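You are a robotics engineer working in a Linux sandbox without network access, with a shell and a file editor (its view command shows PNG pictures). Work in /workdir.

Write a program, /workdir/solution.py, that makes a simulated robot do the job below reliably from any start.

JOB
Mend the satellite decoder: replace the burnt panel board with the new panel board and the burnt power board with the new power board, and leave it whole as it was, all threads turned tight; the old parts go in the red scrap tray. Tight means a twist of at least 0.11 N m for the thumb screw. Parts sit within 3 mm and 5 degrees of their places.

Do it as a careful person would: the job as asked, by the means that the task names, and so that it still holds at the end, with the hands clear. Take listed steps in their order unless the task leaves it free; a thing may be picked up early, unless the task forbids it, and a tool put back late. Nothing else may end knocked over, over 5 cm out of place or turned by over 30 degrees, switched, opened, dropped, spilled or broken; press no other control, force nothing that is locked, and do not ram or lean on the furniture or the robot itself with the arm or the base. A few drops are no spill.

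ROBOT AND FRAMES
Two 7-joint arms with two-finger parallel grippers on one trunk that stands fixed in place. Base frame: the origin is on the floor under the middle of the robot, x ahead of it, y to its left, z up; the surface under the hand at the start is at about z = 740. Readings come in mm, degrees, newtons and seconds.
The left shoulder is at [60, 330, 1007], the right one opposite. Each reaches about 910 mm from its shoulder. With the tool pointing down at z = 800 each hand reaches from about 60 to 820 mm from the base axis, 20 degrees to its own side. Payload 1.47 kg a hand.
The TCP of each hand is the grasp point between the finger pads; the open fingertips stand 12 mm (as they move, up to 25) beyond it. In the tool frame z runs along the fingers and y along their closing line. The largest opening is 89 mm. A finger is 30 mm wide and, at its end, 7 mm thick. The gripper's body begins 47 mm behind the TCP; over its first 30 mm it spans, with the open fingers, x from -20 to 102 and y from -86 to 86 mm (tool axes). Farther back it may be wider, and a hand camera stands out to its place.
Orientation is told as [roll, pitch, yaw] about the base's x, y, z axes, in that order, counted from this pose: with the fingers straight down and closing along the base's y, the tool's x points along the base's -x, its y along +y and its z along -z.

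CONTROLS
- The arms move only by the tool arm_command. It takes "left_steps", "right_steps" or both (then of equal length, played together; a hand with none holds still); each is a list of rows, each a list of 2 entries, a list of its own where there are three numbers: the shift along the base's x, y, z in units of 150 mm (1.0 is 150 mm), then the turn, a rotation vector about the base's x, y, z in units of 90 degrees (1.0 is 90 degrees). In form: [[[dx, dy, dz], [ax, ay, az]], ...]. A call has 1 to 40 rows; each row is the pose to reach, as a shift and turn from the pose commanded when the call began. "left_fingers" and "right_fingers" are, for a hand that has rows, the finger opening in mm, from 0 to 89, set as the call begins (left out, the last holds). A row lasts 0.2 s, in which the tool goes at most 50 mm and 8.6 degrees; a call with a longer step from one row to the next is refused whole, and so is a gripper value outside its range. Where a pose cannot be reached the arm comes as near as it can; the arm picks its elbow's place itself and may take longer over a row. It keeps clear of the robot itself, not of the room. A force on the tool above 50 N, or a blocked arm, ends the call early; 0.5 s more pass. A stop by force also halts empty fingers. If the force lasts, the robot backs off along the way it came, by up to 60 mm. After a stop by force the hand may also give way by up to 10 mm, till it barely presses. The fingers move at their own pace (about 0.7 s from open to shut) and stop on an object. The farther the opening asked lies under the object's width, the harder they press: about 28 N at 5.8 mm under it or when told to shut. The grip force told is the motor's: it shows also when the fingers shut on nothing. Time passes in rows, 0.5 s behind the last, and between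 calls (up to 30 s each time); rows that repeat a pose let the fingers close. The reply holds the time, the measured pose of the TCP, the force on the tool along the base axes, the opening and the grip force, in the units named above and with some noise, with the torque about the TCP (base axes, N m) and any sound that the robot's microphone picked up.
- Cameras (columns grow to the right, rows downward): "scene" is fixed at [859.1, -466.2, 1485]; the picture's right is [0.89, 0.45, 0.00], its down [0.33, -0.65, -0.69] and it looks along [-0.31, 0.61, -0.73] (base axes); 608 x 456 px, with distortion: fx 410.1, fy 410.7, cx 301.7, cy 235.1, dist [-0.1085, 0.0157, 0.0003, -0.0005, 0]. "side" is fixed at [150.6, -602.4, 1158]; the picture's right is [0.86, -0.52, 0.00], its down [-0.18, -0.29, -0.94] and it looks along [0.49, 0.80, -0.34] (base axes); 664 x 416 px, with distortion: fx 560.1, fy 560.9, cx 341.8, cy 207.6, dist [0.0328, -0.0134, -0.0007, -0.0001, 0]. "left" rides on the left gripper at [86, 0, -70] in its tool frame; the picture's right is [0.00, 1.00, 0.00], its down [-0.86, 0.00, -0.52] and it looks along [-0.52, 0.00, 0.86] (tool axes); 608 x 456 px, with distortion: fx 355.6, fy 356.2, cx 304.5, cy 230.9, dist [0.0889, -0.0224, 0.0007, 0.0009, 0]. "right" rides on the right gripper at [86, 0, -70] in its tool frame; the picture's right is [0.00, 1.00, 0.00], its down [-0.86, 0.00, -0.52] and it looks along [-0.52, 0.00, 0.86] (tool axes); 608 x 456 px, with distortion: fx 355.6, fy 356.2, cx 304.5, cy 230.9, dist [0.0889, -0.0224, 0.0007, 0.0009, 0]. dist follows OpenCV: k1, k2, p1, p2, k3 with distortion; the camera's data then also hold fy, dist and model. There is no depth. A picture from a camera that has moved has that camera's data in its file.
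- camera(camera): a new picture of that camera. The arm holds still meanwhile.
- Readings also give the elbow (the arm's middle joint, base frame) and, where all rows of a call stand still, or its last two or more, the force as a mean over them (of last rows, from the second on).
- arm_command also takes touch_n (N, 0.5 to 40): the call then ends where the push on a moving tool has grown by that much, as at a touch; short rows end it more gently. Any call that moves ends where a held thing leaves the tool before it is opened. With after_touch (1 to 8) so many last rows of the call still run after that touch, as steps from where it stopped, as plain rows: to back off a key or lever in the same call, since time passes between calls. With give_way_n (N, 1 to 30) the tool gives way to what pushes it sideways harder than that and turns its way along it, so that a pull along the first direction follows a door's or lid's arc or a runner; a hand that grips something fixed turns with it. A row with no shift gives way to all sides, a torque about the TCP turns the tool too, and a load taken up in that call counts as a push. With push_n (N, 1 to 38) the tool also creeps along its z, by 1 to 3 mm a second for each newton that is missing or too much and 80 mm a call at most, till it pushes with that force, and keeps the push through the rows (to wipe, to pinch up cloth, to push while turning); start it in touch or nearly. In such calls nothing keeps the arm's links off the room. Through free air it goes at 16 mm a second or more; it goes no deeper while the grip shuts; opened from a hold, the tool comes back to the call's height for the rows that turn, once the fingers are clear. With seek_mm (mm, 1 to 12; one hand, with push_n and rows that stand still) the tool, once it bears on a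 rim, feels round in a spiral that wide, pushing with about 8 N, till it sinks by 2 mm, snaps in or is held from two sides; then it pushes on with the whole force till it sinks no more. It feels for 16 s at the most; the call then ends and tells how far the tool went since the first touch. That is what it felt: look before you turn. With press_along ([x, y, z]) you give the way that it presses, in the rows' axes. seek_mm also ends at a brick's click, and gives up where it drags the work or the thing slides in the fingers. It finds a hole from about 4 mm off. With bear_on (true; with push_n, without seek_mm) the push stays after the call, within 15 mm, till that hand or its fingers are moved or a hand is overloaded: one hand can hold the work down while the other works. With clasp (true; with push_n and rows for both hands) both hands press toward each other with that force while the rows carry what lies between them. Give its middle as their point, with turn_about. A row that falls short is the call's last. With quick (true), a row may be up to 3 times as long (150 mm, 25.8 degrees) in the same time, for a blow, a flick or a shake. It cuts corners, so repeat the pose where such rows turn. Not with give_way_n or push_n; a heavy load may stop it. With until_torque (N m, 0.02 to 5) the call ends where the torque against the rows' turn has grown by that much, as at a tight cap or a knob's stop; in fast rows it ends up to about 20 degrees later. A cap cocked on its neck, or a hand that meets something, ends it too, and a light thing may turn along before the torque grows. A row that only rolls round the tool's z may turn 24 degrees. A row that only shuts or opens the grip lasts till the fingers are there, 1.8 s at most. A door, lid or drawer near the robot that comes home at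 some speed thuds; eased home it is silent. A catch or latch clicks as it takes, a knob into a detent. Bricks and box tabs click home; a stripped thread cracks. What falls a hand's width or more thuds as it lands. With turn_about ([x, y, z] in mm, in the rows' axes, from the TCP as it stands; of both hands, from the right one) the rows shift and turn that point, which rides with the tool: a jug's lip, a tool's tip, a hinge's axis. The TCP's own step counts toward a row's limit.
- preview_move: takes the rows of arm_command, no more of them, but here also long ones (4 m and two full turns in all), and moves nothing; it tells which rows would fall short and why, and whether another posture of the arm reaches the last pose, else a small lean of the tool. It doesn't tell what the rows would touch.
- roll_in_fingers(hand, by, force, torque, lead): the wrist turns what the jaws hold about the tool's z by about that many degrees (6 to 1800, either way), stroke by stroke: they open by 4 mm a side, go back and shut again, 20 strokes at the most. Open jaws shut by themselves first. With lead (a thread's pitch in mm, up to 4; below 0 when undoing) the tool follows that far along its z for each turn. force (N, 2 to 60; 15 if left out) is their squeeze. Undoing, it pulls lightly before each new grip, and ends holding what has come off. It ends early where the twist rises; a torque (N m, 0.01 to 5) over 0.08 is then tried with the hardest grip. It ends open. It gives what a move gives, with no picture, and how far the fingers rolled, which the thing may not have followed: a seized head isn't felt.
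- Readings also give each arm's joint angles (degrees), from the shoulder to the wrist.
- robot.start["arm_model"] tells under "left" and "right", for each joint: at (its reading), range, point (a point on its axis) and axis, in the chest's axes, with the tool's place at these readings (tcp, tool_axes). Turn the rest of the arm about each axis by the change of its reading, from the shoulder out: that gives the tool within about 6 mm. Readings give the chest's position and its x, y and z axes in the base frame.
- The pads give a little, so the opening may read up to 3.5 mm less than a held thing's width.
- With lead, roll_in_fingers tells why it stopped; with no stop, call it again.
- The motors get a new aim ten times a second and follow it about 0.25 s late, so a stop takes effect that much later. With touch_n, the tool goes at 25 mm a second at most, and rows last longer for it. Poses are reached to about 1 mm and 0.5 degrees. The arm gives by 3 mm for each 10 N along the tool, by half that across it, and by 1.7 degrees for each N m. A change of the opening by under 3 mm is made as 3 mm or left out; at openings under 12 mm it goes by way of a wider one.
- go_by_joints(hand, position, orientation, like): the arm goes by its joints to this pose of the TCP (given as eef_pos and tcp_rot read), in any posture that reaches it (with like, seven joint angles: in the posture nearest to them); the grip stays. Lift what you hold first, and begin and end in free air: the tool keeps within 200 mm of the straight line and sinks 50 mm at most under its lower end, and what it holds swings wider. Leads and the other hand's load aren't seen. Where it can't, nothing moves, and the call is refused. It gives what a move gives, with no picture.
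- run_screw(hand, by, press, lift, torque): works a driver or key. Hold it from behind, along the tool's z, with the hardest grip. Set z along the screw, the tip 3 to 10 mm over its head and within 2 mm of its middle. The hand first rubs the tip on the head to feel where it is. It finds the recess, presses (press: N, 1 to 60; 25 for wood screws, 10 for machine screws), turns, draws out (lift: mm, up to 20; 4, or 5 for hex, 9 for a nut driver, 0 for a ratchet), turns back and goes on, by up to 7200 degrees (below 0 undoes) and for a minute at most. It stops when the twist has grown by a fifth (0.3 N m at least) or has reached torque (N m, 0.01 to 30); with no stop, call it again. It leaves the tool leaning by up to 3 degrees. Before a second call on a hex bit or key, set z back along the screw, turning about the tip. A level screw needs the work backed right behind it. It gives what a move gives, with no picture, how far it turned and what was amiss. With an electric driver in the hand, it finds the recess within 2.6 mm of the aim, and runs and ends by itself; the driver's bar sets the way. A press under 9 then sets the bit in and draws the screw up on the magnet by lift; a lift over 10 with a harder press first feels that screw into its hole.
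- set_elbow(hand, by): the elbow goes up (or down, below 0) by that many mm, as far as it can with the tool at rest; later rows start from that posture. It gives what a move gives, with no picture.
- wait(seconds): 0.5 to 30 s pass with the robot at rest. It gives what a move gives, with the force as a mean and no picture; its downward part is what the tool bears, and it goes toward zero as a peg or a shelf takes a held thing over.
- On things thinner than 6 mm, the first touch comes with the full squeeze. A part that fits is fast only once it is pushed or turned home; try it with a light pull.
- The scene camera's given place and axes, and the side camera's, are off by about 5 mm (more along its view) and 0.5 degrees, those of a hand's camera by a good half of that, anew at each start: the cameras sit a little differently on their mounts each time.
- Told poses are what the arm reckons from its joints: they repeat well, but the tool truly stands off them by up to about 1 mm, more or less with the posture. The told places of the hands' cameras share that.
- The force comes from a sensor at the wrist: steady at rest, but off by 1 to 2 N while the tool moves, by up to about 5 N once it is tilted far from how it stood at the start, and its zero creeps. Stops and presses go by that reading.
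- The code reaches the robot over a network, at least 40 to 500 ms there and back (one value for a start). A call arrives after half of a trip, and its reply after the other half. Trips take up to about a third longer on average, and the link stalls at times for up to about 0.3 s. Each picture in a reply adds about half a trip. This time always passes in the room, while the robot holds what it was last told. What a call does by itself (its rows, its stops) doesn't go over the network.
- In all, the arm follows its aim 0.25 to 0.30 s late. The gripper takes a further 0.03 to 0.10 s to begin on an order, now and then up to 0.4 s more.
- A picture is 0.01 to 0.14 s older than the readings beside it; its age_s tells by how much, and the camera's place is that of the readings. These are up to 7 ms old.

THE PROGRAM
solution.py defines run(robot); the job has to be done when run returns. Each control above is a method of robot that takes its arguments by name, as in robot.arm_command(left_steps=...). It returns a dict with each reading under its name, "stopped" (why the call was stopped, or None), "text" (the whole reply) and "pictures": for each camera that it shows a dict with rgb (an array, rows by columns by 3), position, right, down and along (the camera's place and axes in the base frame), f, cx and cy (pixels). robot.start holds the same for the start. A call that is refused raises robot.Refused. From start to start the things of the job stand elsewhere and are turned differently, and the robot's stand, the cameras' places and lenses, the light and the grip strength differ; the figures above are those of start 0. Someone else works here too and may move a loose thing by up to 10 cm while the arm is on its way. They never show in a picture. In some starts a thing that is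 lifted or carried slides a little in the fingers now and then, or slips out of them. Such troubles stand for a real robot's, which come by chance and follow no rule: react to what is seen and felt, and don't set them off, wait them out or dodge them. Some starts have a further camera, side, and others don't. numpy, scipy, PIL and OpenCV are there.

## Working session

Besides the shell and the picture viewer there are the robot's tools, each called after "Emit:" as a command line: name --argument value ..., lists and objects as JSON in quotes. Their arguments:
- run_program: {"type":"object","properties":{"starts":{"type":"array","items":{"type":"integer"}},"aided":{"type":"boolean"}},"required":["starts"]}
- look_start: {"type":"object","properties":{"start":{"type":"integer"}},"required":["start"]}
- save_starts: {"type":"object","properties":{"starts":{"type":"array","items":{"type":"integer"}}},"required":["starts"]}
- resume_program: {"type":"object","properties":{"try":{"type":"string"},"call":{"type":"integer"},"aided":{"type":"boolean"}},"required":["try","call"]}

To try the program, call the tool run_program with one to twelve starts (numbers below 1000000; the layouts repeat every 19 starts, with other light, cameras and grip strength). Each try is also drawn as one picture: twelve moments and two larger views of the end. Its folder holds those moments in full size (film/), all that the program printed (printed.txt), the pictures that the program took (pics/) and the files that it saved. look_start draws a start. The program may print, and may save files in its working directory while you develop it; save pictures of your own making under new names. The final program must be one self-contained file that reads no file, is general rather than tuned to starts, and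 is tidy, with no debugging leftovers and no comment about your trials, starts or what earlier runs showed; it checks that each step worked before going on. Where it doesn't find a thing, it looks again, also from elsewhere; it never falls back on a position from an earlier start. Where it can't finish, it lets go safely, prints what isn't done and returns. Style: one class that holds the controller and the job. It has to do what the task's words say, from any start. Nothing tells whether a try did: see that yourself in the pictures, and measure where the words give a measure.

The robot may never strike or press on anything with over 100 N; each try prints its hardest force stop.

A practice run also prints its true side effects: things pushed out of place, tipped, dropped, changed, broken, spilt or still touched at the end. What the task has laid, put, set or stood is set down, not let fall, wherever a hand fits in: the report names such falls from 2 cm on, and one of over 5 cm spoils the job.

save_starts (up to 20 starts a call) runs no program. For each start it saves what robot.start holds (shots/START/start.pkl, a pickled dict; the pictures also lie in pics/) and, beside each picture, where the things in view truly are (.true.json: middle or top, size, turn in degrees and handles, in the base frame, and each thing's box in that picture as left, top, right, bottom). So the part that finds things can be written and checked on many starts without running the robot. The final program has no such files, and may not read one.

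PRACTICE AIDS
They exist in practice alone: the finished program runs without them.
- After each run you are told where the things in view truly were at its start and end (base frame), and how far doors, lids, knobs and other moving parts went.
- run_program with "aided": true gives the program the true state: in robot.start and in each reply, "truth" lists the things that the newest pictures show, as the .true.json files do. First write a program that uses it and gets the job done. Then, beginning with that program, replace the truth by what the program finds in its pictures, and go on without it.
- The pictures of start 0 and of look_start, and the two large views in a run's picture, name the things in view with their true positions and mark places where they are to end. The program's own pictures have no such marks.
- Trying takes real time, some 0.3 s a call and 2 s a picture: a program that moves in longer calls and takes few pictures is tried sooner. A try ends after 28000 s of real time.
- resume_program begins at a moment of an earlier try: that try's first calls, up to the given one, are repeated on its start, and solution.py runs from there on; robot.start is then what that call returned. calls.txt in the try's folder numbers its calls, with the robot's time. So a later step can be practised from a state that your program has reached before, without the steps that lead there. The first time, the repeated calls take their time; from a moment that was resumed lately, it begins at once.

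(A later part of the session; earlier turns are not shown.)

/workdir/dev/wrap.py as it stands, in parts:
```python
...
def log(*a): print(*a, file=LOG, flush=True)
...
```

```bash
cd /workdir && sed -n 330,620p src/d_job.py; cat dev/wrap.py; cat dev/lg dev/ed.py
```

```text
    def seat(self, hand):
        """Put the held part into its place in the decoder, while the other hand watches."""
        item, watcher = self.held[hand], OTHER[hand]
        self.carry(hand, self.case.pose @ item.seat)
        self.look(watcher, apply(self.case.pose @ item.seat, (0, 0, 20)), 350,
                  [180 + SIDE[watcher] * yaw for yaw in (45, 60)], [33])
        self.measure_held(hand)
        way = np.array([0, 0.06 if item is self.cover else 0, 1])
        for aside in ((0, 0), (0, 0), (0.8, 0.8), (-0.8, 0.8), (0.8, -0.8), (-0.8, -0.8)):
            above = self.case.pose @ shift(*way * (item.entry + 7)) @ item.seat
            self.move(hand, above @ inverse(item.in_hand), pace=15)
            self.measure_held(hand)
            goal = self.case.pose @ shift(*aside) @ item.seat @ inverse(item.in_hand)
            height = self.lower(hand, goal, 3.5, way=self.case.pose[:3, :3] @ way)
            if item is self.plug and height < item.entry - 1:
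                height = self.lower(hand, shift(z=-height) @ self.tool(hand), 20, beyond=14, pace=2)
            self.check_hold(hand)
            if height < 3:
                break
            self.move(hand, shift(z=item.entry + 12 - height) @ self.tool(hand), pace=8)
        else:
            raise RuntimeError(f"the {item.name} does not go in")
        self.let_go(hand)
        item.pose = self.measure(hand, model(item.shape, item.pose, LOOSE))
        require(close(item.pose, self.case.pose @ item.seat, 2.5, 4), f"the {item.name} does not sit right")
        self.set_inside(item, True)

    def hand_over(self, giver, poses):
        """Pass a board that is held by its edges to the other hand, which takes it by its top."""
        item, taker = self.held[giver], OTHER[giver]
        edges = item.grip
        top = min((grip for grip in item.grips if grip.upright), key=lambda grip: grip.pose[:3, 0] @ edges.pose[:3, 0])
        self.carry(giver, min(poses, key=lambda pose: self.strain(giver, pose @ edges.pose) + self.strain(
            taker, pose @ top.pose, self.case.pose @ item.seat @ top.pose)), CARRY)
        self.set_fingers(taker, 24)
        self.travel(taker, item.pose @ top.pose @ shift(z=-90))
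        views = [self.view(taker), self.view(giver)]
        views[1].slack = OTHER_ARM
        thing = model(item.shape, item.pose, np.add(PINCHED, 1), self.tool(giver))
        fit(views, [thing, *[model(gripper(self.opening(hand)), self.tool(hand)) for hand in HANDS]], REACHES[2:])
        require(thing.score > SEEN, f"the {item.name} has shifted in the fingers")
        item.pose = thing.pose
        self.move(taker, item.pose @ top.pose @ shift(z=-20), pace=20)
        require(self.feel(taker, item.pose @ top.pose, 5) < 3, f"the fingers have run into the {item.name}")
        self.set_fingers(taker, top.shut)
        require(abs(self.opening(taker) - top.width) < 1.6, f"the {taker} hand has missed the {item.name}'s edge")
        self.held[taker], item.grip, item.in_hand = self.held.pop(giver), top, inverse(top.pose)
        self.set_fingers(giver, edges.opening)
        self.move(giver, self.tool(giver) @ shift(z=-80))
        self.park(giver)
        self.check_hold(taker)

    # ------------------------------------------------------------ the thumb screws

    def reach_screw(self, hand, screw, way):
        """Put the open fingers round a screw's head, with the wrist wound up for a stroke."""
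        self.park(OTHER[hand])
        self.find(hand, self.case)
        grip = (*screw, SCREW_TOP + 14)
        wound = turn(z=bearing_of(self.arms[hand], apply(self.case.pose, grip)) + 180 - way * STROKE / 2) @ DOWN
        self.travel(hand, shift(*apply(self.case.pose, grip) + (0, 0, 130)) @ wound)
        self.confirm(hand, self.case)
        goal = shift(*apply(self.case.pose, grip)) @ wound
        self.move(hand, shift(z=24) @ goal, 28, pace=30)
        require(self.feel(hand, goal, 4) < 3, "something is in the way of the fingers at the screw")

    def stroke(self, hand, way, fingers, **options):
        """Set the fingers, then turn along the thread: 1 undoes, -1 does up."""
        shares = way * np.clip(np.arange(-3, 15) / 14, 0, 1)
        stopped = self.command(hand, [((0, 0, k * PITCH * STROKE / 360), (0, 0, k * STROKE)) for k in shares],
                               fingers, **options)
        require(options or not stopped, stopped)
        require(fingers or abs(self.opening(hand) - 16) < 3, "the screw's head is not between the fingers")
        return stopped

    def unscrew(self, hand, screw):
        self.reach_screw(hand, screw, 1)
        while self.strokes_left[screw]:
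            self.stroke(hand, 1, 0)
            self.strokes_left[screw] -= 1
            if self.strokes_left[screw]:
                self.stroke(hand, -1, 28)
        self.set_fingers(hand, 28)

    def tighten(self, screw, hand="right"):
        self.reach_screw(hand, screw, -1)
        for _ in range(13):
            if self.stroke(hand, -1, 0, until_torque=0.06):
                break
            self.stroke(hand, 1, 28)
        self.reading = self.robot.roll_in_fingers(hand=hand, by=90, torque=TIGHT, lead=PITCH)
        require("rose to the torque" in self.reading["text"], "the screw has not come tight")

    # ------------------------------------------------------------ the steps

    def look_round(self):
        views = self.survey()
        for item in (self.case, self.tray, self.new_panel, self.new_power):
            item.pose = next(iter(self.candidates(views, item)), None)
        require(self.case.pose is not None, "no decoder is to be seen")

    def move_decoder(self, wanted, margin, reach):
        hand = min(HANDS, key=lambda hand: self.easiest_grip(hand, self.case, [wanted])[0])
        self.calibrate(hand)
        self.find(hand, self.case)
        if self.home is None:
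            self.home = self.case.pose
        goal = self.free_spot(self.case, wanted, margin, reach)
        swept = np.any([area(DECODER, pose, 4) for pose in poses_between(self.case.pose, goal, 10)], 0)
        blocked = (swept & self.clutter & ~area(DECODER, self.case.pose, 12)).sum() > 8
        self.pick(hand, self.case, [goal])
        self.carry(hand, goal, 38 if blocked else 12)
        self.set_down(hand, goal)
        self.find(hand, self.case)
        require(close(self.case.pose, goal, 8, 5), "the decoder does not stand where it was put")

    def fetch_decoder(self):
        self.move_decoder(BENCH, 45, 150)

    def return_decoder(self):
        self.survey()
        self.move_decoder(self.home, 0, 40)

    def take_cover_off(self, hand="right"):
        self.park(OTHER[hand])
        for screw in SCREWS:
            if self.strokes_left[screw]:
                self.unscrew(hand, screw)
        self.find(hand, self.cover)
        spot = self.free_spot(self.cover, on_table(345, -330, -90), 20)
        self.pick(hand, self.cover, [spot])
        if self.cover.inside:
            start = self.tool(hand)
            self.move(hand, shift(z=8) @ start, pace=3)
            if self.load(hand) > 3.6:
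                self.lower(hand, start, 8)
                self.strokes_left = dict.fromkeys(SCREWS, 3)
                raise RuntimeError("a screw still holds the cover")
            self.take_out(hand)
        self.carry(hand, spot)
        self.set_down(hand, spot)
        self.case.view = None

    def pull_plug(self, hand="right"):
        helper = OTHER[hand]
        self.find(hand, self.case)
        self.find(hand, self.plug)
        spot = self.free_spot(self.plug, on_table(490, -240, -90))
        self.pick(hand, self.plug, [spot])
        if self.plug.inside:
            press = self.case.pose @ shift(-57, 17, 37.6) @ turn(z=90) @ turn(x=-35) @ DOWN @ shift(z=-24)
            press = min((press, press @ turn(z=180)), key=lambda pose: self.strain(helper, pose))
            self.travel(helper, press @ shift(z=-100))
            self.move(helper, shift(z=12) @ press, 0, pace=20)
            require(abs(self.lower(helper, press, 5)) < 6, "the decoder is not under the hand that holds it down")
            self.move(helper, shift(z=-6) @ self.tool(helper), pace=2)
            self.take_out(hand)
            self.move(helper, shift(z=30) @ self.tool(helper) @ shift(z=-80))
            self.park(helper)
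        self.carry(hand, spot)
        self.set_down(hand, spot)

    def bare_floor(self, view):
        """The cells of the tray's floor on which nothing lies."""
        return area(TRAY_FLOOR, self.tray.pose) & (plan([view], "red", 4) >= 0)

    def scrap(self, item, hand="right"):
        self.park(OTHER[hand])
        self.find(hand, self.tray)
        self.find(hand, item)
        pose = self.where(item)
        if (np.abs(middle_of(item, inverse(self.tray.pose) @ pose)) < (85, 55, 25)).all():
            return
        bare = self.bare_floor(self.tray.view)
        lying = turn(z=-yaw_of(pose)) @ shift(*-middle_of(item, pose)) @ pose
        places = [floating(item, self.tray.pose @ shift(x, y) @ turn(z=yaw) @ lying, 4)
                  for x, y, yaw in product((-50, -20, 20, 50), (-30, 30), range(0, 360, 90))]
        places = [place for place in places
                  if (np.abs(corners_of(item, inverse(self.tray.pose) @ place))[:, :2] < (88, 58)).all()]
        self.pick(hand, item, places)
        if item.inside:
            self.take_out(hand)
        place = min(places, key=lambda place: self.strain(hand, place @ item.grip.pose)
                    - 40 * bare[area(item.shape, place, 4)].mean())
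        self.carry(hand, place)
        around = area(item.shape, place, 40) & area(TRAY_FLOOR, self.tray.pose) & bare
        require(self.bare_floor(self.view(hand))[around].mean() > 0.6, "the tray is not where it was")
        self.set_down(hand, place, leeway=20)
        self.tray.view = None
        self.find(hand, self.tray)
        require(self.bare_floor(self.tray.view).sum() < bare.sum() - 60, f"the {item.name} is not in the tray")

    def fit_panel(self, hand="left"):
        item = self.new_panel
        self.park(OTHER[hand])
        self.find(hand, self.case)
        self.find(hand, item)
        if item.pose[2, 2] > 0.75:
            self.pick(hand, item, [self.case.pose @ item.seat])
        else:
            face = 0 if item.pose[2, 1] > 0 else 180
            poses = [floating(item, on_table(420, 170, yaw) @ turn(x=45) @ turn(z=face), CARRY)
                     for yaw in range(-60, 61, 15)]
            self.pick(hand, item, poses)
            self.hand_over(hand, poses)
            hand = OTHER[hand]
        self.seat(hand)

    def put_in(self, item, hand):
        self.park(OTHER[hand])
        if item is self.cover:
            self.case.view = None  # the cover will hide the decoder, so this hand measures it beforehand
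        self.find(hand, self.case)
        self.find(hand, item)
        self.pick(hand, item, [self.case.pose @ item.seat])
        self.seat(hand)

    def clear_hands(self):
        """Put down what the hands hold, draw them back, and take no thing's place for granted any more."""
        for hand in sorted(HANDS, key=lambda hand: hand in self.held):
            item = self.held.get(hand)
            if item is None:
                self.set_fingers(hand, min(self.opening(hand) + 14, 89))
                if self.tool(hand)[2, 3] < HOVER - 5:
                    self.move(hand, self.tool(hand) @ shift(z=-60))
            elif item.inside or not self.has_hold(hand):
                self.let_go(hand)
            else:
                level = turn(z=yaw_of(self.tool(hand) @ DOWN)) @ DOWN @ item.in_hand
                near = item.pose[:2, 3] if item is self.case else (400, 260 * SIDE[hand])
                spot = self.free_spot(item, shift(*near) @ axes_of(level), 30)
                self.carry(hand, spot)
                self.set_down(hand, spot, leeway=np.inf)
            self.park(hand)
        for item in self.parts:
            item.view = None

    def steps(self):
        return [("find the decoder", self.look_round),
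                ("bring the decoder within reach of both hands", self.fetch_decoder),
                *[(f"set up the {hand} camera", self.calibrate, hand) for hand in HANDS],
                ("take the cover off", self.take_cover_off),
                ("pull the link plug", self.pull_plug),
                ("put the burnt panel board in the tray", self.scrap, self.old_panel),
                ("fit the new panel board", self.fit_panel),
                ("put the link plug back", self.put_in, self.plug, "right"),
                ("put the burnt power board in the tray", self.scrap, self.old_power),
                ("fit the new power board", self.put_in, self.new_power, "left"),
                ("put the cover back", self.put_in, self.cover, "right"),
                *[(f"tighten thumb screw {number}", self.tighten, screw) for number, screw in enumerate(SCREWS, 1)],
                ("put the decoder back where it stood", self.return_decoder),
                ("draw the hands clear", self.clear_hands)]

    def attempt(self, name, action, *arguments):
        try:
            action(*arguments)
            return True
        except (RuntimeError, self.robot.Refused) as trouble:
            print(f"Trying to {name}: {trouble}")
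            return False

    def mend(self):
        steps = self.steps()
        for done, step in enumerate(steps):
            for _ in range(5):
                if self.attempt(*step):
                    break
                self.attempt("draw the hands clear", self.clear_hands)
            else:
                print("Not done:", "; ".join(name for name, *_ in steps[done:]))
                return
        print("The decoder is mended.")


def run(robot):
    Mender(robot).mend()


# ======================= development wrapper =======================
import pickle, sys, base64, zlib, traceback
np.set_printoptions(precision=1, suppress=True, linewidth=200)
LOG = open("log.txt", "w")
def log(*a): print(*a, file=LOG, flush=True)
def desc(P): return f"{P[:3,3]} yaw {yaw_of(P):.1f} tilt {turn_of(turn(z=-yaw_of(P))@P)[:2]}"
def stack():
    f = sys._getframe(2); n = []
    while f and f.f_code.co_name != 'attempt':
        if f.f_code.co_name not in ('command', 'follow'): n.append(f.f_code.co_name)
        f = f.f_back
    return '>'.join(n[::-1][-3:])
class Spy:
    def __init__(s, r): s.r = r; s.start = r.start; s.Refused = r.Refused; s.n = FIRST; s.truth = {}
    def __getattr__(s, name):
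        def call(**a):
            try: o = getattr(s.r, name)(**a)
            except s.Refused as e: s.n += 1; log(s.n, stack(), 'REFUSED', e); raise
            s.n += 1
            if name == 'camera': log(s.n, 'pic', a['camera'])
            else:
                h = a.get('hand') or ('left' if 'left_steps' in a else 'right')
                extra = [l for l in o['text'].split('\n') if not l.startswith(('left_', 'right_', 'chest', 'clock', 'left joints', 'right joints', 'stopped', 'stops so'))]
                st = (o['stopped'] or '').replace('the force on the tool changed by as much as was asked', 'TOUCH')
                log(s.n, f"t{o['clock']:.0f}", stack(), h[0], *o[h+'_eef_pos'], '|', *np.round(o[h+'_tcp_rot']).astype(int), 'F', *o[h+'_wrist_force'], 'Tz', o[h+'_wrist_torque'][2], 'w', o[h+'_grip_width'], round(o[h+'_grasp_force']), 'q', round(o[h+'_joint angles'][2]), round(o[h+'_joint angles'][6]), 'TOUCH' if 'TOUCH' in st else st[:200], *extra)
            t = o.get('truth') or []
            seen = {}
            for x in (t['things'] if isinstance(t, dict) else t):
                if x.get('centre'): seen.setdefault(x['name'], []).append((*x['centre'], x.get('yaw'), x.get('tilt')))
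            for k, v in seen.items():
                if not set(v) <= s.truth.get(k, set()): log('      T', k, v); s.truth[k] = set(v)
            return o
        return call
def keep(kind, views, things):
    vs = [SimpleNamespace(**{**vars(v), 'image': np.clip(v.image, 0, 255).astype(np.uint8), 'open': v.open > .5}) for v in views]
    open(f'f_{SPY.n:03d}.pkl', 'wb').write(zlib.compress(pickle.dumps((kind, vs, things)), 1))
_fit, _recognise = fit, recognise
def fit(views, things, *a):
    before = [t.pose.copy() for t in things]; eyes = [v.eye.copy() for v in views]
    m = _fit(views, things, *a); who = sys._getframe(1).f_code.co_name
    if who != 'recognise':
        for t, b in zip(things, before):
            t.before = b
            if len(t.shape.points): d = inverse(b) @ t.pose; log('   fit', who, f'{t.score:.2f}', desc(t.pose), 'moved', d[:3, 3], turn_of(d))
        for v, e in zip(views, eyes): v.before = e
        if who == 'calibrate': log('   mount', m[:3, 3], turn_of(m) * 10)
        if who == 'measure': log('   rel', desc(inverse(things[1].pose) @ things[0].pose))
        keep(who, views, things)
    return m
def recognise(view, item, poses, *a):
    t = _recognise(view, item, poses, *a)
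    log('   recognise', item.name, len(poses), t and (f'{t.score:.2f} {speckle(view, item, t.pose):.2f} ' + desc(t.pose)))
    keep(item.name, [view], [t] if t else []); return t
class Stop(Exception): pass
class Dev(Mender):
    first = troubles = 0
    def steps(s): return super().steps()[s.first:LAST]
    def attempt(s, name, *a):
        names = [x[0] for x in Mender.steps(s)]
        if name in names[:-1]:
            st = {k: v for k, v in vars(s).items() if k != 'robot'}; st['first'] = names.index(name); st['troubles'] = 0
            open(f'state_{SPY.n}.pkl', 'wb').write(zlib.compress(pickle.dumps(st), 1))
        log('=====', name, SPY.n)
        def action(*b):
            try: a[0](*b)
            except Exception as e: log('!!!!!', SPY.n, repr(e)); raise
        ok = super().attempt(name, action, *a[1:])
        s.troubles += not ok
        if s.troubles > TROUBLES: raise Stop
        return ok
def run(robot):
    global SPY
    SPY = Spy(robot)
    if STATE:
        m = Dev.__new__(Dev); vars(m).update(pickle.loads(zlib.decompress(base64.b64decode(STATE)))); m.robot = SPY
        fresh = Mender.__new__(Mender); arm_of_ = globals()['arm_of']; globals()['arm_of'] = lambda *a: None; Mender.__init__(fresh, SPY)
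        for k, v in vars(fresh).items(): vars(m).setdefault(k, v)
        for old, new in zip(m.parts, fresh.parts):
            for k, v in vars(new).items():
                if k not in vars(old) or k not in ('pose', 'view', 'inside', 'grip', 'in_hand') and not (k == 'shape' and old is m.case): setattr(old, k, v)
    else: m = Dev(SPY)
    try: m.mend()
    except Stop: print('stopped')
    except Exception: print(traceback.format_exc()[-700:])
    print('clock', m.reading['clock'], 'calls', SPY.n)
#!/bin/bash
# lg RUN_startS FROM TO [exclude regex]
awk -v a=$2 -v b=$3 '{ if ($1 ~ /^[0-9]+$/) n=$1; if (n>=a && n<=b) print }' /workdir/runs/$1/log.txt | grep -vE " pic |${4:-XXXX}" | sed -E 's/[a-z_]+>([a-z_]+>[a-z_]+ )/\1/; s/\.0([,)])/\1/g; s/  +/ /g' | cut -c1-${W:-170}
def sub(f,a,b):
    f='/workdir/src/'+{'a':'a_head','b':'b_vision','c':'c_arm','d':'d_job'}[f]+'.py' if len(f)==1 else f
    s=open(f).read(); assert s.count(a)==1,(f,s.count(a),a); open(f,'w').write(s.replace(a,b))
def between(f,a,b,new):
    f='/workdir/src/'+{'a':'a_head','b':'b_vision','c':'c_arm','d':'d_job'}[f]+'.py' if len(f)==1 else f
    s=open(f).read(); assert s.count(a)==1,(s.count(a),a); i=s.index(a); j=s.index(b,i+1); open(f,'w').write(s[:i]+new+s[j:])
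```

```bash
cd /workdir && ls runs | tail -15; W=200 dev/lg 023_start15 178 196
```

```text
019_start2
019_start4
019_start7
019_start8
020_start7
021_start7
022_start7
023_start10
023_start11
023_start12
023_start13
023_start14
023_start15
023_start16
023_start9
178 t433 carry>move r 482.8 -239.8 809.3 | 0 21 -179 F 0.5 -0.3 0.0 Tz 0.02 w 24.0 28 q 8 40 
 T link plug [(482, -240, 782, -89, 21)]
179 t436 seat>carry r 424.8 -60.4 833.6 | 0 0 -180 F 0.0 0.4 -0.6 Tz 0.01 w 24.0 28 q 24 41 
 T link plug [(415, -61, 808, -90, 0)]
180 t441 travel>swing l 552.8 66.6 975.9 | 0 -33 -135 F 0.4 0.2 0.6 Tz -0.09 w 88.8 0 q -1 56 
 T link plug [(414, -61, 809, -90, 0)]
 fit measure 1.00 [426.9 -60.9 798.1] yaw -89.6 tilt [ 0.1 -0.3] moved [ 0. -0.1 0.2] [-0.2 0. 0. ]
 fit measure 0.87 [448.1 -20.7 740.1] yaw -89.8 tilt [-0. -0.1] moved [ 0.6 0.6 -0.5] [-0. 0. -0.1]
 rel [ 40.2 -21.4 57.9] yaw 0.2 tilt [ 0.1 -0.2]
183 t444 seat>move r 425.5 -60.3 814.1 | 0 0 180 F -0.1 0.3 -0.4 Tz 0.02 w 24.0 28 q 23 42 
 T link plug [(415, -60, 789, -90, 0)]
 fit measure 1.00 [428. -60.2 778.7] yaw -90.1 tilt [-0.8 0.1] moved [0. 0.6 0.4] [-0.6 -0. -0. ]
 fit measure 0.88 [448.1 -20.8 739.7] yaw -89.8 tilt [-0. -0.] moved [ 0.1 -0.1 -0.4] [ 0. 0. -0.]
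 rel [ 39.4 -20.2 39. ] yaw -0.3 tilt [-0.8 0.1]
186 t448 seat>lower r 425.1 -60.8 804.5 | 0 1 -180 F 0.4 0.1 1.1 Tz 0.01 w 24.0 28 q 23 43 TOUCH
 T link plug [(415, -61, 779, -90, 1)]
187 t450 seat>lower r 424.3 -61.5 800.5 | 0 0 -180 F -0.5 -0.2 -3.4 Tz 0.02 w 24.0 28 q 22 43 TOUCH heard: snap
 T decoder base [(449, -22, 765, -90, 1)]
 T new panel board [(398, -22, 767, -90, 2)]
 T link plug [(414, -62, 775, -90, 0)]
 T burnt power board [(466, 34, 767, -90, 1)]
188 t452 seat>move r 424.7 -60.4 820.6 | 0 1 -180 F 0.1 1.1 -4.3 Tz 0.0 w 24.0 27 q 23 42 
 T decoder base [(449, -21, 778, -89, 9)]
 T new panel board [(397, -22, 780, -89, 9)]
 T link plug [(415, -61, 795, -90, 1)]
 T burnt power board [(465, 34, 772, -89, 9)]
189 t453 seat>move r 423.3 -61.3 812.5 | 0 1 180 F -0.5 -0.4 -3.5 Tz 0.01 w 24.0 28 q 23 43 
 T decoder base [(448, -22, 773, -90, 5)]
 T new panel board [(396, -22, 774, -90, 6)]
 T link plug [(413, -61, 787, -90, 1)]
 T burnt power board [(464, 33, 770, -90, 5)]
 T new panel board [(397, -22, 774, -90, 6)]
 T burnt power board [(465, 34, 770, -90, 5)]
 fit measure 0.89 [426.1 -61.5 777.3] yaw -90.1 tilt [ 0.3 -0.3] moved [ 0. -0.3 0.2] [ 0.1 -0. -0. ]
 fit measure 0.43 [445.2 -21.2 739.9] yaw -90.5 tilt [ 0.1 -0.1] moved [ 0.4 -2.9 0.2] [ 0.1 -0. -0.6]
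 rel [ 40.5 -18.7 37.4] yaw 0.3 tilt [ 0.3 -0.2]
!!!!! 191 RuntimeError('the decoder is not where it was')
===== draw the hands clear 191
192 t455 clear_hands>set_fingers l 552.8 66.8 976.1 | 0 -33 -135 F 0.2 0.5 0.7 Tz -0.07 w 88.8 0 q 0 56 
193 t460 travel>swing l 471.6 392.5 1107.2 | 0 18 45 F 0.0 0.3 0.2 Tz -0.04 w 88.8 0 q -1 -148 
194 t462 carry>move r 423.2 -60.9 833.2 | 0 1 180 F -0.7 0.3 -3.6 Tz 0.0 w 24.0 29 q 23 42 
 T decoder base [(447, -23, 787, -89, 14)]
 T new panel board [(396, -24, 788, -89, 14)]
 T link plug [(413, -61, 807, -90, 1)]
 T burnt power board [(463, 32, 776, -89, 14)]
195 t465 clear_hands>carry r 480.4 -261.1 811.1 | 0 0 -180 F -0.2 0.8 -0.1 Tz 0.01 w 24.0 28 q 11 11 heard: pop
 T decoder base [(471, -102, 777, -86, 14)]
 T new panel board [(423, -106, 791, -86, 15)]
 T vented cover [(347, -332, 764, -90, 0)]
 T link plug [(470, -261, 786, -90, 0)]
 T thumb screw [(404, -234, 779, -53, 0), (404, -429, 779, -50, 0)]
 T burnt power board [(484, -45, 776, -86, 14)]
196 t468 set_down>lower r 480.7 -261.1 775.2 | 0 0 -180 F -0.4 0.7 0.9 Tz 0.01 w 24.0 28 q 10 12 TOUCH
 T link plug [(470, -261, 750, -90, 0)]
```

```bash
cd /workdir && for r in 019_start4 019_start7 019_start8 023_start9 023_start10 023_start11 023_start13 023_start14 023_start16; do echo == $r; grep -B3 -A2 "snap" runs/$r/log.txt | grep -v " pic " | grep -E "lower|T link|set_fingers" | sed -E 's/[a-z_]+>([a-z_]+>[a-z_]+ )/\1/' | cut -c1-150; done
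```

```text
== 019_start4
199 t508 seat>lower r 425.3 -59.7 805.5 | 0 1 -180 F -0.4 0.4 1.0 Tz 0.0 w 23.9 26 q 23 44 TOUCH
      T link plug [(416.0, -59.0, 779.0, -90.0, 1)]
200 t510 seat>lower r 425.6 -59.4 798.8 | 0 1 -180 F 0.2 0.7 0.4 Tz 0.01 w 23.9 26 q 23 44 TOUCH heard: snap
      T link plug [(416.0, -59.0, 773.0, -90.0, 0)]
== 019_start7
187 t454 seat>lower r 429.4 -60.3 804.9 | 0 0 180 F 0.9 -0.7 2.0 Tz 0.0 w 24.0 28 q 23 43 TOUCH
      T link plug [(418.0, -61.0, 779.0, -90.0, 1)]
188 t456 seat>lower r 429.2 -59.9 798.7 | 0 0 180 F 0.0 -0.8 3.0 Tz -0.02 w 24.0 28 q 23 43 TOUCH heard: snap
      T link plug [(417.0, -60.0, 773.0, -90.0, 1)]
== 019_start8
188 t413 seat>lower r 427.5 -59.5 805.6 | 0 0 -180 F 0.1 -0.5 2.0 Tz 0.01 w 24.1 27 q 22 43 TOUCH
      T link plug [(417.0, -60.0, 779.0, -90.0, 1)]
189 t416 seat>lower r 427.5 -59.2 798.9 | 0 0 -180 F 0.2 -0.2 2.0 Tz 0.0 w 24.1 27 q 22 43 TOUCH heard: snap
      T link plug [(417.0, -59.0, 773.0, -90.0, 1)]
190 t417 let_go>set_fingers r 426.6 -59.9 798.8 | 0 0 -180 F -0.2 -0.2 0.1 Tz 0.01 w 36.0 0 q 22 43 
== 023_start9
      T link plug [(416.0, -61.0, 780.0, -91.0, 1)]
187 t429 seat>lower r 423.9 -60.3 798.6 | 0 1 180 F 0.0 -0.4 0.8 Tz 0.01 w 23.9 27 q 23 44 TOUCH heard: snap
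      T link plug [(416.0, -60.0, 773.0, -91.0, 1)]
== 023_start10
205 t460 seat>lower r 428.0 -58.4 804.1 | 0 1 -180 F -0.4 0.0 1.4 Tz -0.01 w 24.1 28 q 24 44 TOUCH hardest press of base, trunk or arm so far: 52 N
      T link plug [(418.0, -58.0, 779.0, -90.0, 1)]
206 t463 seat>lower r 428.0 -58.0 797.8 | 0 1 -180 F 0.4 -0.1 1.2 Tz 0.0 w 24.1 28 q 24 45 TOUCH heard: snap hardest press of base, trunk or arm so fa
      T link plug [(418.0, -58.0, 773.0, -90.0, 1)]
207 t464 let_go>set_fingers r 427.3 -58.8 797.8 | 0 1 -180 F -0.1 -0.2 -0.1 Tz -0.01 w 36.0 0 q 24 45  hardest press of base, trunk or arm so far: 52 
== 023_start11
188 t406 seat>lower r 426.4 -63.7 805.2 | 0 1 180 F -0.2 -0.1 1.8 Tz 0.02 w 24.1 28 q 22 42 TOUCH
      T link plug [(416.0, -64.0, 779.0, -90.0, 1)]
189 t408 seat>lower r 426.0 -62.9 798.7 | -1 1 180 F 0.9 1.2 0.4 Tz 0.02 w 24.1 28 q 22 43 TOUCH heard: snap
      T link plug [(416.0, -63.0, 773.0, -90.0, 1)]
== 023_start13
202 t403 seat>lower r 428.7 -59.4 804.8 | -1 0 -180 F 0.1 -0.5 1.3 Tz 0.0 w 24.0 26 q 23 42 TOUCH
      T link plug [(418.0, -59.0, 779.0, -89.0, 1)]
203 t406 seat>lower r 428.8 -59.5 798.8 | -1 0 -180 F -0.2 -0.4 1.5 Tz 0.01 w 24.0 26 q 23 42 TOUCH heard: snap
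      T link plug [(418.0, -59.0, 773.0, -89.0, 0)]
204 t406 let_go>set_fingers r 427.8 -60.2 798.9 | -1 0 -180 F -0.4 -0.5 0.6 Tz 0.01 w 36.0 0 q 23 42 
== 023_start14
186 t407 seat>lower r 427.9 -61.5 804.7 | -1 1 179 F -0.2 0.1 1.6 Tz -0.01 w 23.9 28 q 24 44 TOUCH
      T link plug [(418.0, -61.0, 779.0, -91.0, 1)]
187 t410 seat>lower r 428.2 -61.0 798.3 | 0 1 179 F -0.2 -0.2 1.7 Tz -0.01 w 23.9 28 q 23 44 TOUCH heard: snap
      T link plug [(418.0, -61.0, 773.0, -91.0, 1)]
== 023_start16
203 t441 seat>lower r 426.5 -65.1 805.0 | 0 0 179 F 0.5 0.5 1.9 Tz 0.0 w 23.9 28 q 24 43 TOUCH
      T link plug [(416.0, -65.0, 779.0, -91.0, 0)]
204 t443 seat>lower r 426.5 -64.5 798.5 | 0 0 179 F 1.0 0.3 0.8 Tz 0.01 w 23.9 28 q 23 44 TOUCH heard: snap
      T link plug [(416.0, -64.0, 773.0, -91.0, 0)]
```

```bash
cd /workdir && W=230 dev/lg 023_start10 132 152; cat runs/023_start10/printed.txt | head -20; ls runs/023_start10 | head -30; sed -n 140,147p runs/023_start10/calls.txt | cut -c1-250
```

```text
132 t325 look>set_fingers r 681.0 -227.4 994.7 | 0 0 -60 F -0.3 -0.2 -0.4 Tz -0.01 w 88.8 0 q -1 -111 
 recognise scrap tray 2 0.96 0.00 [ 699.9 -259.4 740. ] yaw 90.1 tilt [-0. 0.]
===== fit the new panel board 133
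134 t328 travel>swing r 472.1 -391.3 1107.4 | 0 18 -45 F 0.4 0.3 -0.2 Tz 0.01 w 88.8 0 q -4 -148 
135 t331 travel>swing l 416.0 270.9 895.0 | 0 0 60 F -0.9 -0.3 0.2 Tz 0.0 w 0.0 22 q 0 -111 
136 t332 look>set_fingers l 416.2 271.1 895.3 | 0 0 60 F -1.0 -0.4 0.1 Tz 0.01 w 88.8 0 q 0 -111 
 recognise new panel board 4 1.00 0.26 [419.5 272.8 747.8] yaw 156.3 tilt [90. 0.]
138 t336 travel>swing l 460.9 254.9 889.7 | 0 0 156 F -0.5 -0.4 0.1 Tz 0.01 w 88.8 0 q 5 -13 
 fit confirm 1.00 [419.7 273.1 748. ] yaw 156.3 tilt [90. -0.1] moved [-0.1 0.2 0.3] [ 0. -0. 0.1]
140 t339 pick>move l 460.5 254.9 798.7 | 0 0 156 F -0.7 -0.2 0.2 Tz 0.01 w 41.9 0 q 5 -13 
141 t341 pick>feel l 460.7 254.9 767.6 | 0 0 156 F -0.5 -0.1 0.5 Tz 0.01 w 41.9 0 q 0 -14 
142 t343 take_hold>set_fingers l 460.5 254.9 767.6 | 0 0 156 F -0.5 -0.2 0.4 Tz 0.0 w 28.1 16 q 0 -14 
143 t345 carry>move l 461.0 254.7 828.8 | 0 0 156 F -0.6 -0.3 0.2 Tz 0.0 w 28.1 16 q 0 -14 
 T new panel board [(419, 274, 805, 156, 90)]
144 t350 hand_over>carry l 390.8 203.7 826.4 | -39 0 8 F -1.0 -0.9 0.3 Tz 0.12 w 28.1 16 q -90 -162 stopped in row 22 (left hand): the arm was blocked (forearm on something outside); the commanded pose is now the measured one the 
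 T new panel board [(438, 195, 809, 7, 51)]
145 t352 rise>move l 389.4 202.7 829.6 | -39 0 7 F -0.8 -0.6 0.5 Tz 0.1 w 28.1 16 q -89 -161 stopped in row 2 (left hand): the arm was blocked (forearm on something outside); the commanded pose is now the measured one the left for
 T new panel board [(437, 194, 812, 7, 51)]
!!!!! 145 RuntimeError('stopped in row 2 (left hand): the arm was blocked (forearm on something outside); the commanded pose is now the measured one')
===== draw the hands clear 145
146 t353 clear_hands>set_fingers r 472.6 -391.1 1107.7 | 0 18 -45 F 0.5 0.5 -0.2 Tz 0.02 w 88.8 0 q -4 -148 the left forearm leant on something, up to 12 N hardest press of base, trunk or arm so far: 52 N
 T new panel board [(437, 194, 811, 7, 51)]
147 t355 clear_hands>carry l 341.7 194.7 802.8 | 0 0 8 F -0.7 -0.3 0.1 Tz 0.01 w 28.1 16 q -58 -125 the left forearm leant on something, up to 13 N hardest press of base, trunk or arm so far: 52 N
 T new panel board [(387, 201, 780, 7, 90)]
148 t358 set_down>lower l 342.5 194.9 767.4 | 0 0 8 F -0.9 -0.2 -0.1 Tz 0.01 w 28.1 16 q -69 -135 TOUCH hardest press of base, trunk or arm so far: 52 N
 T new panel board [(387, 201, 746, 7, 90)]
149 t360 let_go>set_fingers l 342.8 195.2 767.6 | 0 0 8 F -0.6 -0.1 0.2 Tz 0.01 w 41.9 0 q -69 -135 hardest press of base, trunk or arm so far: 52 N
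 T new panel board [(387, 201, 744, 7, 90)]
150 t362 rise>move l 342.6 195.9 890.3 | 0 0 8 F -0.6 0.0 0.2 Tz 0.01 w 41.9 0 q -46 -124 hardest press of base, trunk or arm so far: 52 N
151 t364 travel>swing l 471.4 392.0 1107.1 | 0 18 45 F -0.9 -0.4 0.2 Tz 0.02 w 41.9 0 q -10 -148 hardest press of base, trunk or arm so far: 52 N
===== fit the new panel board 151
152 t367 travel>swing l 429.5 -48.9 1004.4 | 0 0 60 F -0.8 -0.1 0.2 Tz 0.01 w 41.9 0 q 4 -74 hardest press of base, trunk or arm so far: 52 N
Trying to fit the new panel board: stopped in row 2 (left hand): the arm was blocked (forearm on something outside); the commanded pose is now the measured one
The decoder is mended.
clock 835.8 calls 358
calls.txt
f_011.pkl
f_019.pkl
f_021.pkl
f_032.pkl
f_041.pkl
f_043.pkl
f_064.pkl
f_085.pkl
f_098.pkl
f_100.pkl
f_118.pkl
f_120.pkl
f_133.pkl
f_137.pkl
f_139.pkl
f_154.pkl
f_156.pkl
f_158.pkl
f_167.pkl
f_179.pkl
f_182.pkl
f_187.pkl
f_191.pkl
f_193.pkl
f_201.pkl
f_204.pkl
f_210.pkl
f_214.pkl
f_216.pkl
140 338.8 s arm_command
141 341.4 s arm_command
142 343.2 s arm_command
143 345.3 s arm_command
144 350.3 s arm_command
145 352.3 s arm_command
146 353.3 s arm_command
147 355.2 s arm_command
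```

```bash
cd /workdir && cat > dev/q3.py <<'E'
import sys,re,glob
for f in sorted(sum([glob.glob(f'/workdir/runs/{r}*/log.txt') for r in sys.argv[2:]],[])):
    step=''; prev={}
    for l in open(f):
        if l.startswith('====='): step=l[6:30].strip()
        m=re.match(r'(\d+) t\d+ (\S+) ([lr]) (\S+) (\S+) (\S+) \| (\S+) (\S+) (\S+) .* q (\S+) (\S+)',l)
        if m:
            h=m[3]; q=int(m[10]); p=prev.get(h)
            if abs(q)>int(sys.argv[1]) and p and abs(q)>abs(int(p[10]))+8: print(f.split('/')[3],m[1],step[:18],m[2].split('>')[-1],h,'xy',m[4],m[5],'rpy',p[7],p[8],p[9],'->',m[7],m[8],m[9],'q3',p[10],'->',q,'q7',p[11],'->',m[11])
            prev[h]=m
E
python dev/q3.py 38 019 023 | grep " l " | head -50
```

```text
023_start10 144 fit the new panel  carry l xy 390.8 203.7 rpy 0 0 156 -> -39 0 8 q3 0 -> -90 q7 -14 -> -162
023_start10 148 draw the hands cle lower l xy 342.5 194.9 rpy 0 0 8 -> 0 0 8 q3 -58 -> -69 q7 -125 -> -135
```

```bash
cd /workdir && python dev/q3.py 20 019 023 | grep " l " | head -30; python dev/q3.py 40 019 023 | grep " r " | head -30; grep -h "hand_over>carry " -A0 runs/0{19,23}*/log.txt | cut -c1-130;  grep -h "take_hold>set_fingers l.* w 28" runs/0{19,23}*/log.txt | cut -c1-150
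```

```text
019_start2 252 fit the new power  carry l xy 466.2 34.0 rpy 0 0 59 -> 0 0 0 q3 2 -> 22 q7 -117 -> -137
019_start4 42 take the cover off swing l xy 471.7 392.0 rpy 0 0 -92 -> 0 18 45 q3 -6 -> -21 q7 127 -> -149
019_start7 218 fit the new power  carry l xy 470.3 34.0 rpy 0 0 61 -> 0 0 0 q3 1 -> 23 q7 -120 -> -137
023_start10 144 fit the new panel  carry l xy 390.8 203.7 rpy 0 0 156 -> -39 0 8 q3 0 -> -90 q7 -14 -> -162
023_start10 148 draw the hands cle lower l xy 342.5 194.9 rpy 0 0 8 -> 0 0 8 q3 -58 -> -69 q7 -125 -> -135
023_start10 239 fit the new power  carry l xy 467.2 36.7 rpy 0 0 132 -> 0 0 0 q3 -2 -> 28 q7 -69 -> -135
023_start13 233 fit the new power  carry l xy 468.2 35.7 rpy 0 0 82 -> 0 0 0 q3 1 -> 25 q7 -93 -> -136
023_start9 217 fit the new power  carry l xy 464.3 35.1 rpy 0 0 128 -> 0 0 0 q3 -1 -> 30 q7 -67 -> -135
019_start2 47 take the cover off stroke r xy 507.6 78.0 rpy 0 0 63 -> 0 0 23 q3 -1 -> 55 q7 159 -> -134
019_start2 49 take the cover off stroke r xy 507.5 79.5 rpy 0 0 62 -> 0 0 23 q3 -2 -> 56 q7 159 -> -134
019_start2 51 take the cover off stroke r xy 508.2 78.9 rpy 0 0 62 -> 0 0 23 q3 -1 -> 56 q7 159 -> -134
019_start2 53 take the cover off stroke r xy 508.0 78.8 rpy 0 0 62 -> 0 0 22 q3 -1 -> 57 q7 160 -> -133
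019_start2 55 take the cover off stroke r xy 507.9 79.2 rpy 0 0 62 -> 0 0 22 q3 -1 -> 56 q7 159 -> -134
019_start2 57 take the cover off stroke r xy 507.9 79.3 rpy 0 0 62 -> 0 0 22 q3 -1 -> 57 q7 160 -> -134
019_start2 59 take the cover off stroke r xy 507.9 78.8 rpy 0 0 62 -> 0 0 22 q3 -1 -> 56 q7 160 -> -134
019_start2 61 take the cover off stroke r xy 507.9 78.7 rpy 0 0 62 -> 0 0 23 q3 -1 -> 57 q7 159 -> -134
019_start2 68 take the cover off stroke r xy 506.8 -117.6 rpy 0 0 45 -> 0 0 6 q3 0 -> 50 q7 160 -> -140
019_start2 70 take the cover off stroke r xy 507.8 -117.5 rpy 0 0 45 -> 0 0 6 q3 -1 -> 51 q7 160 -> -139
019_start2 72 take the cover off stroke r xy 508.1 -117.7 rpy 0 0 45 -> 0 0 5 q3 -3 -> 50 q7 160 -> -139
019_start2 74 take the cover off stroke r xy 508.6 -117.4 rpy 0 0 45 -> 0 0 5 q3 -3 -> 50 q7 159 -> -140
019_start2 76 take the cover off stroke r xy 508.4 -117.4 rpy 0 0 45 -> 0 0 6 q3 -3 -> 50 q7 159 -> -140
019_start2 78 take the cover off stroke r xy 508.4 -117.8 rpy 0 0 45 -> 0 0 5 q3 -4 -> 50 q7 159 -> -140
019_start2 80 take the cover off stroke r xy 509.0 -117.2 rpy 0 0 45 -> 0 0 6 q3 -4 -> 50 q7 159 -> -140
019_start2 82 take the cover off stroke r xy 507.9 -117.5 rpy 0 0 45 -> 0 0 5 q3 -4 -> 49 q7 159 -> -140
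019_start2 111 draw the hands cle carry r xy 399.1 -285.5 rpy 0 0 90 -> 0 0 90 q3 36 -> 45 q7 72 -> 84
019_start2 293 tighten thumb scre stroke r xy 504.9 76.2 rpy 0 0 23 -> 0 0 62 q3 4 -> -54 q7 -158 -> 134
019_start4 47 take the cover off stroke r xy 508.2 78.9 rpy 0 0 62 -> 0 0 22 q3 -2 -> 56 q7 160 -> -133
019_start4 49 take the cover off stroke r xy 507.9 79.4 rpy 0 0 62 -> 0 0 22 q3 -2 -> 56 q7 160 -> -133
019_start4 51 take the cover off stroke r xy 508.0 79.1 rpy 0 0 62 -> 0 0 22 q3 -1 -> 57 q7 160 -> -133
019_start4 53 take the cover off stroke r xy 508.1 79.1 rpy 0 0 62 -> 0 0 22 q3 -1 -> 56 q7 160 -> -133
019_start4 55 take the cover off stroke r xy 507.6 79.5 rpy 0 0 62 -> 0 0 22 q3 -1 -> 57 q7 160 -> -133
019_start4 57 take the cover off stroke r xy 507.8 79.4 rpy 0 0 62 -> 0 0 22 q3 -1 -> 56 q7 160 -> -133
019_start4 59 take the cover off stroke r xy 508.2 79.4 rpy 0 0 62 -> 0 0 22 q3 -2 -> 56 q7 160 -> -133
019_start4 61 take the cover off stroke r xy 507.9 79.3 rpy 0 0 62 -> 0 0 22 q3 0 -> 56 q7 161 -> -133
019_start4 68 take the cover off stroke r xy 507.6 -117.2 rpy 0 0 45 -> 0 0 6 q3 6 -> 59 q7 162 -> -135
019_start4 70 take the cover off stroke r xy 508.0 -117.1 rpy 0 0 45 -> 0 0 5 q3 4 -> 59 q7 162 -> -134
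019_start4 72 take the cover off stroke r xy 508.3 -117.4 rpy 0 0 45 -> 0 0 6 q3 5 -> 58 q7 162 -> -135
019_start4 74 take the cover off stroke r xy 508.5 -117.6 rpy 0 0 45 -> 0 0 5 q3 4 -> 58 q7 162 -> -135
179 t478 fit_panel>hand_over>carry l 453.8 137.3 826.7 | 45 0 120 F 0.2 -0.5 1.1 Tz -0.06 w 28.0 16 q -10 -64 
--
145 t378 fit_panel>hand_over>carry l 454.6 137.3 826.5 | 45 0 120 F 0.5 -0.8 0.4 Tz -0.09 w 28.1 16 q -6 -64 
--
144 t350 fit_panel>hand_over>carry l 390.8 203.7 826.4 | -39 0 8 F -1.0 -0.9 0.3 Tz 0.12 w 28.1 16 q -90 -162 stopped in row 22 (l
--
163 t389 fit_panel>hand_over>carry l 454.4 137.4 825.8 | 45 0 120 F -1.4 0.0 -0.1 Tz 0.07 w 28.1 19 q 1 -61  hardest press of base
--
145 t330 fit_panel>hand_over>carry l 454.1 137.4 826.3 | 45 0 120 F 0.1 0.6 -0.7 Tz 0.05 w 28.1 14 q 7 -59 
--
144 t339 fit_panel>hand_over>carry l 454.0 137.9 826.6 | 45 0 120 F 0.3 0.7 -0.2 Tz 0.09 w 27.9 19 q -14 -66 
--
144 t370 fit_panel>hand_over>carry l 454.6 137.1 826.6 | 45 0 120 F 0.0 0.1 0.5 Tz -0.09 w 28.0 14 q 4 -60 
--
144 t352 fit_panel>hand_over>carry l 379.9 194.8 827.2 | -45 0 -15 F -0.2 0.3 -0.1 Tz 0.03 w 27.9 11 q -7 125 
177 t472 pick>take_hold>set_fingers l 660.6 114.9 767.2 | 0 0 32 F 0.6 -0.5 0.3 Tz 0.0 w 28.0 16 q 1 -129 
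143 t373 pick>take_hold>set_fingers l 352.9 234.4 767.1 | 0 0 152 F 0.6 -0.7 -0.1 Tz 0.0 w 28.1 16 q 0 -9 
142 t332 pick>take_hold>set_fingers l 661.7 389.2 766.8 | 0 0 68 F -0.2 -0.1 0.0 Tz 0.01 w 28.1 12 q 1 -117 
142 t343 pick>take_hold>set_fingers l 460.5 254.9 767.6 | 0 0 156 F -0.5 -0.2 0.4 Tz 0.0 w 28.1 16 q 0 -14 
161 t384 pick>take_hold>set_fingers l 432.7 206.2 766.5 | 0 0 -172 F -0.6 -0.4 0.1 Tz 0.01 w 28.1 19 q 4 27  hardest press of base, trunk or arm so fa
143 t324 pick>take_hold>set_fingers l 568.0 469.0 767.8 | 0 0 60 F 0.2 -0.3 -0.4 Tz 0.01 w 28.1 15 q 2 -135 
142 t364 pick>take_hold>set_fingers l 448.4 315.4 769.7 | 0 -1 10 F 0.0 0.3 0.3 Tz -0.03 w 28.0 13 q -2 -167 
142 t341 pick>take_hold>set_fingers l 571.4 271.6 767.3 | 0 0 -43 F 0.0 -0.1 0.0 Tz 0.01 w 28.1 16 q -1 143 Traceback (most recent call last):
  File "/workdir/dev/q3.py", line 9, in <module>
    if abs(q)>int(sys.argv[1]) and p and abs(q)>abs(int(p[10]))+8: print(f.split('/')[3],m[1],step[:18],m[2].split('>')[-1],h,'xy',m[4],m[5],'rpy',p[7],p[8],p[9],'->',m[7],m[8],m[9],'q3',p[10],'->',q,'q7',p[11],'->',m[11])
                                                                   ~~~~~^^^^^^^^^^^^^^^^^^^^^^^^^^^^^^^^^^^^^^^^^^^^^^^^^^^^^^^^^^^^^^^^^^^^^^^^^^^^^^^^^^^^^^^^^^^^^^^^^^^^^^^^^^^^^^^^^^^^^^^^^^^^^^^^^^^^^^^^^^^^^^^^^^^^^^
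BrokenPipeError: [Errno 32] Broken pipe
```

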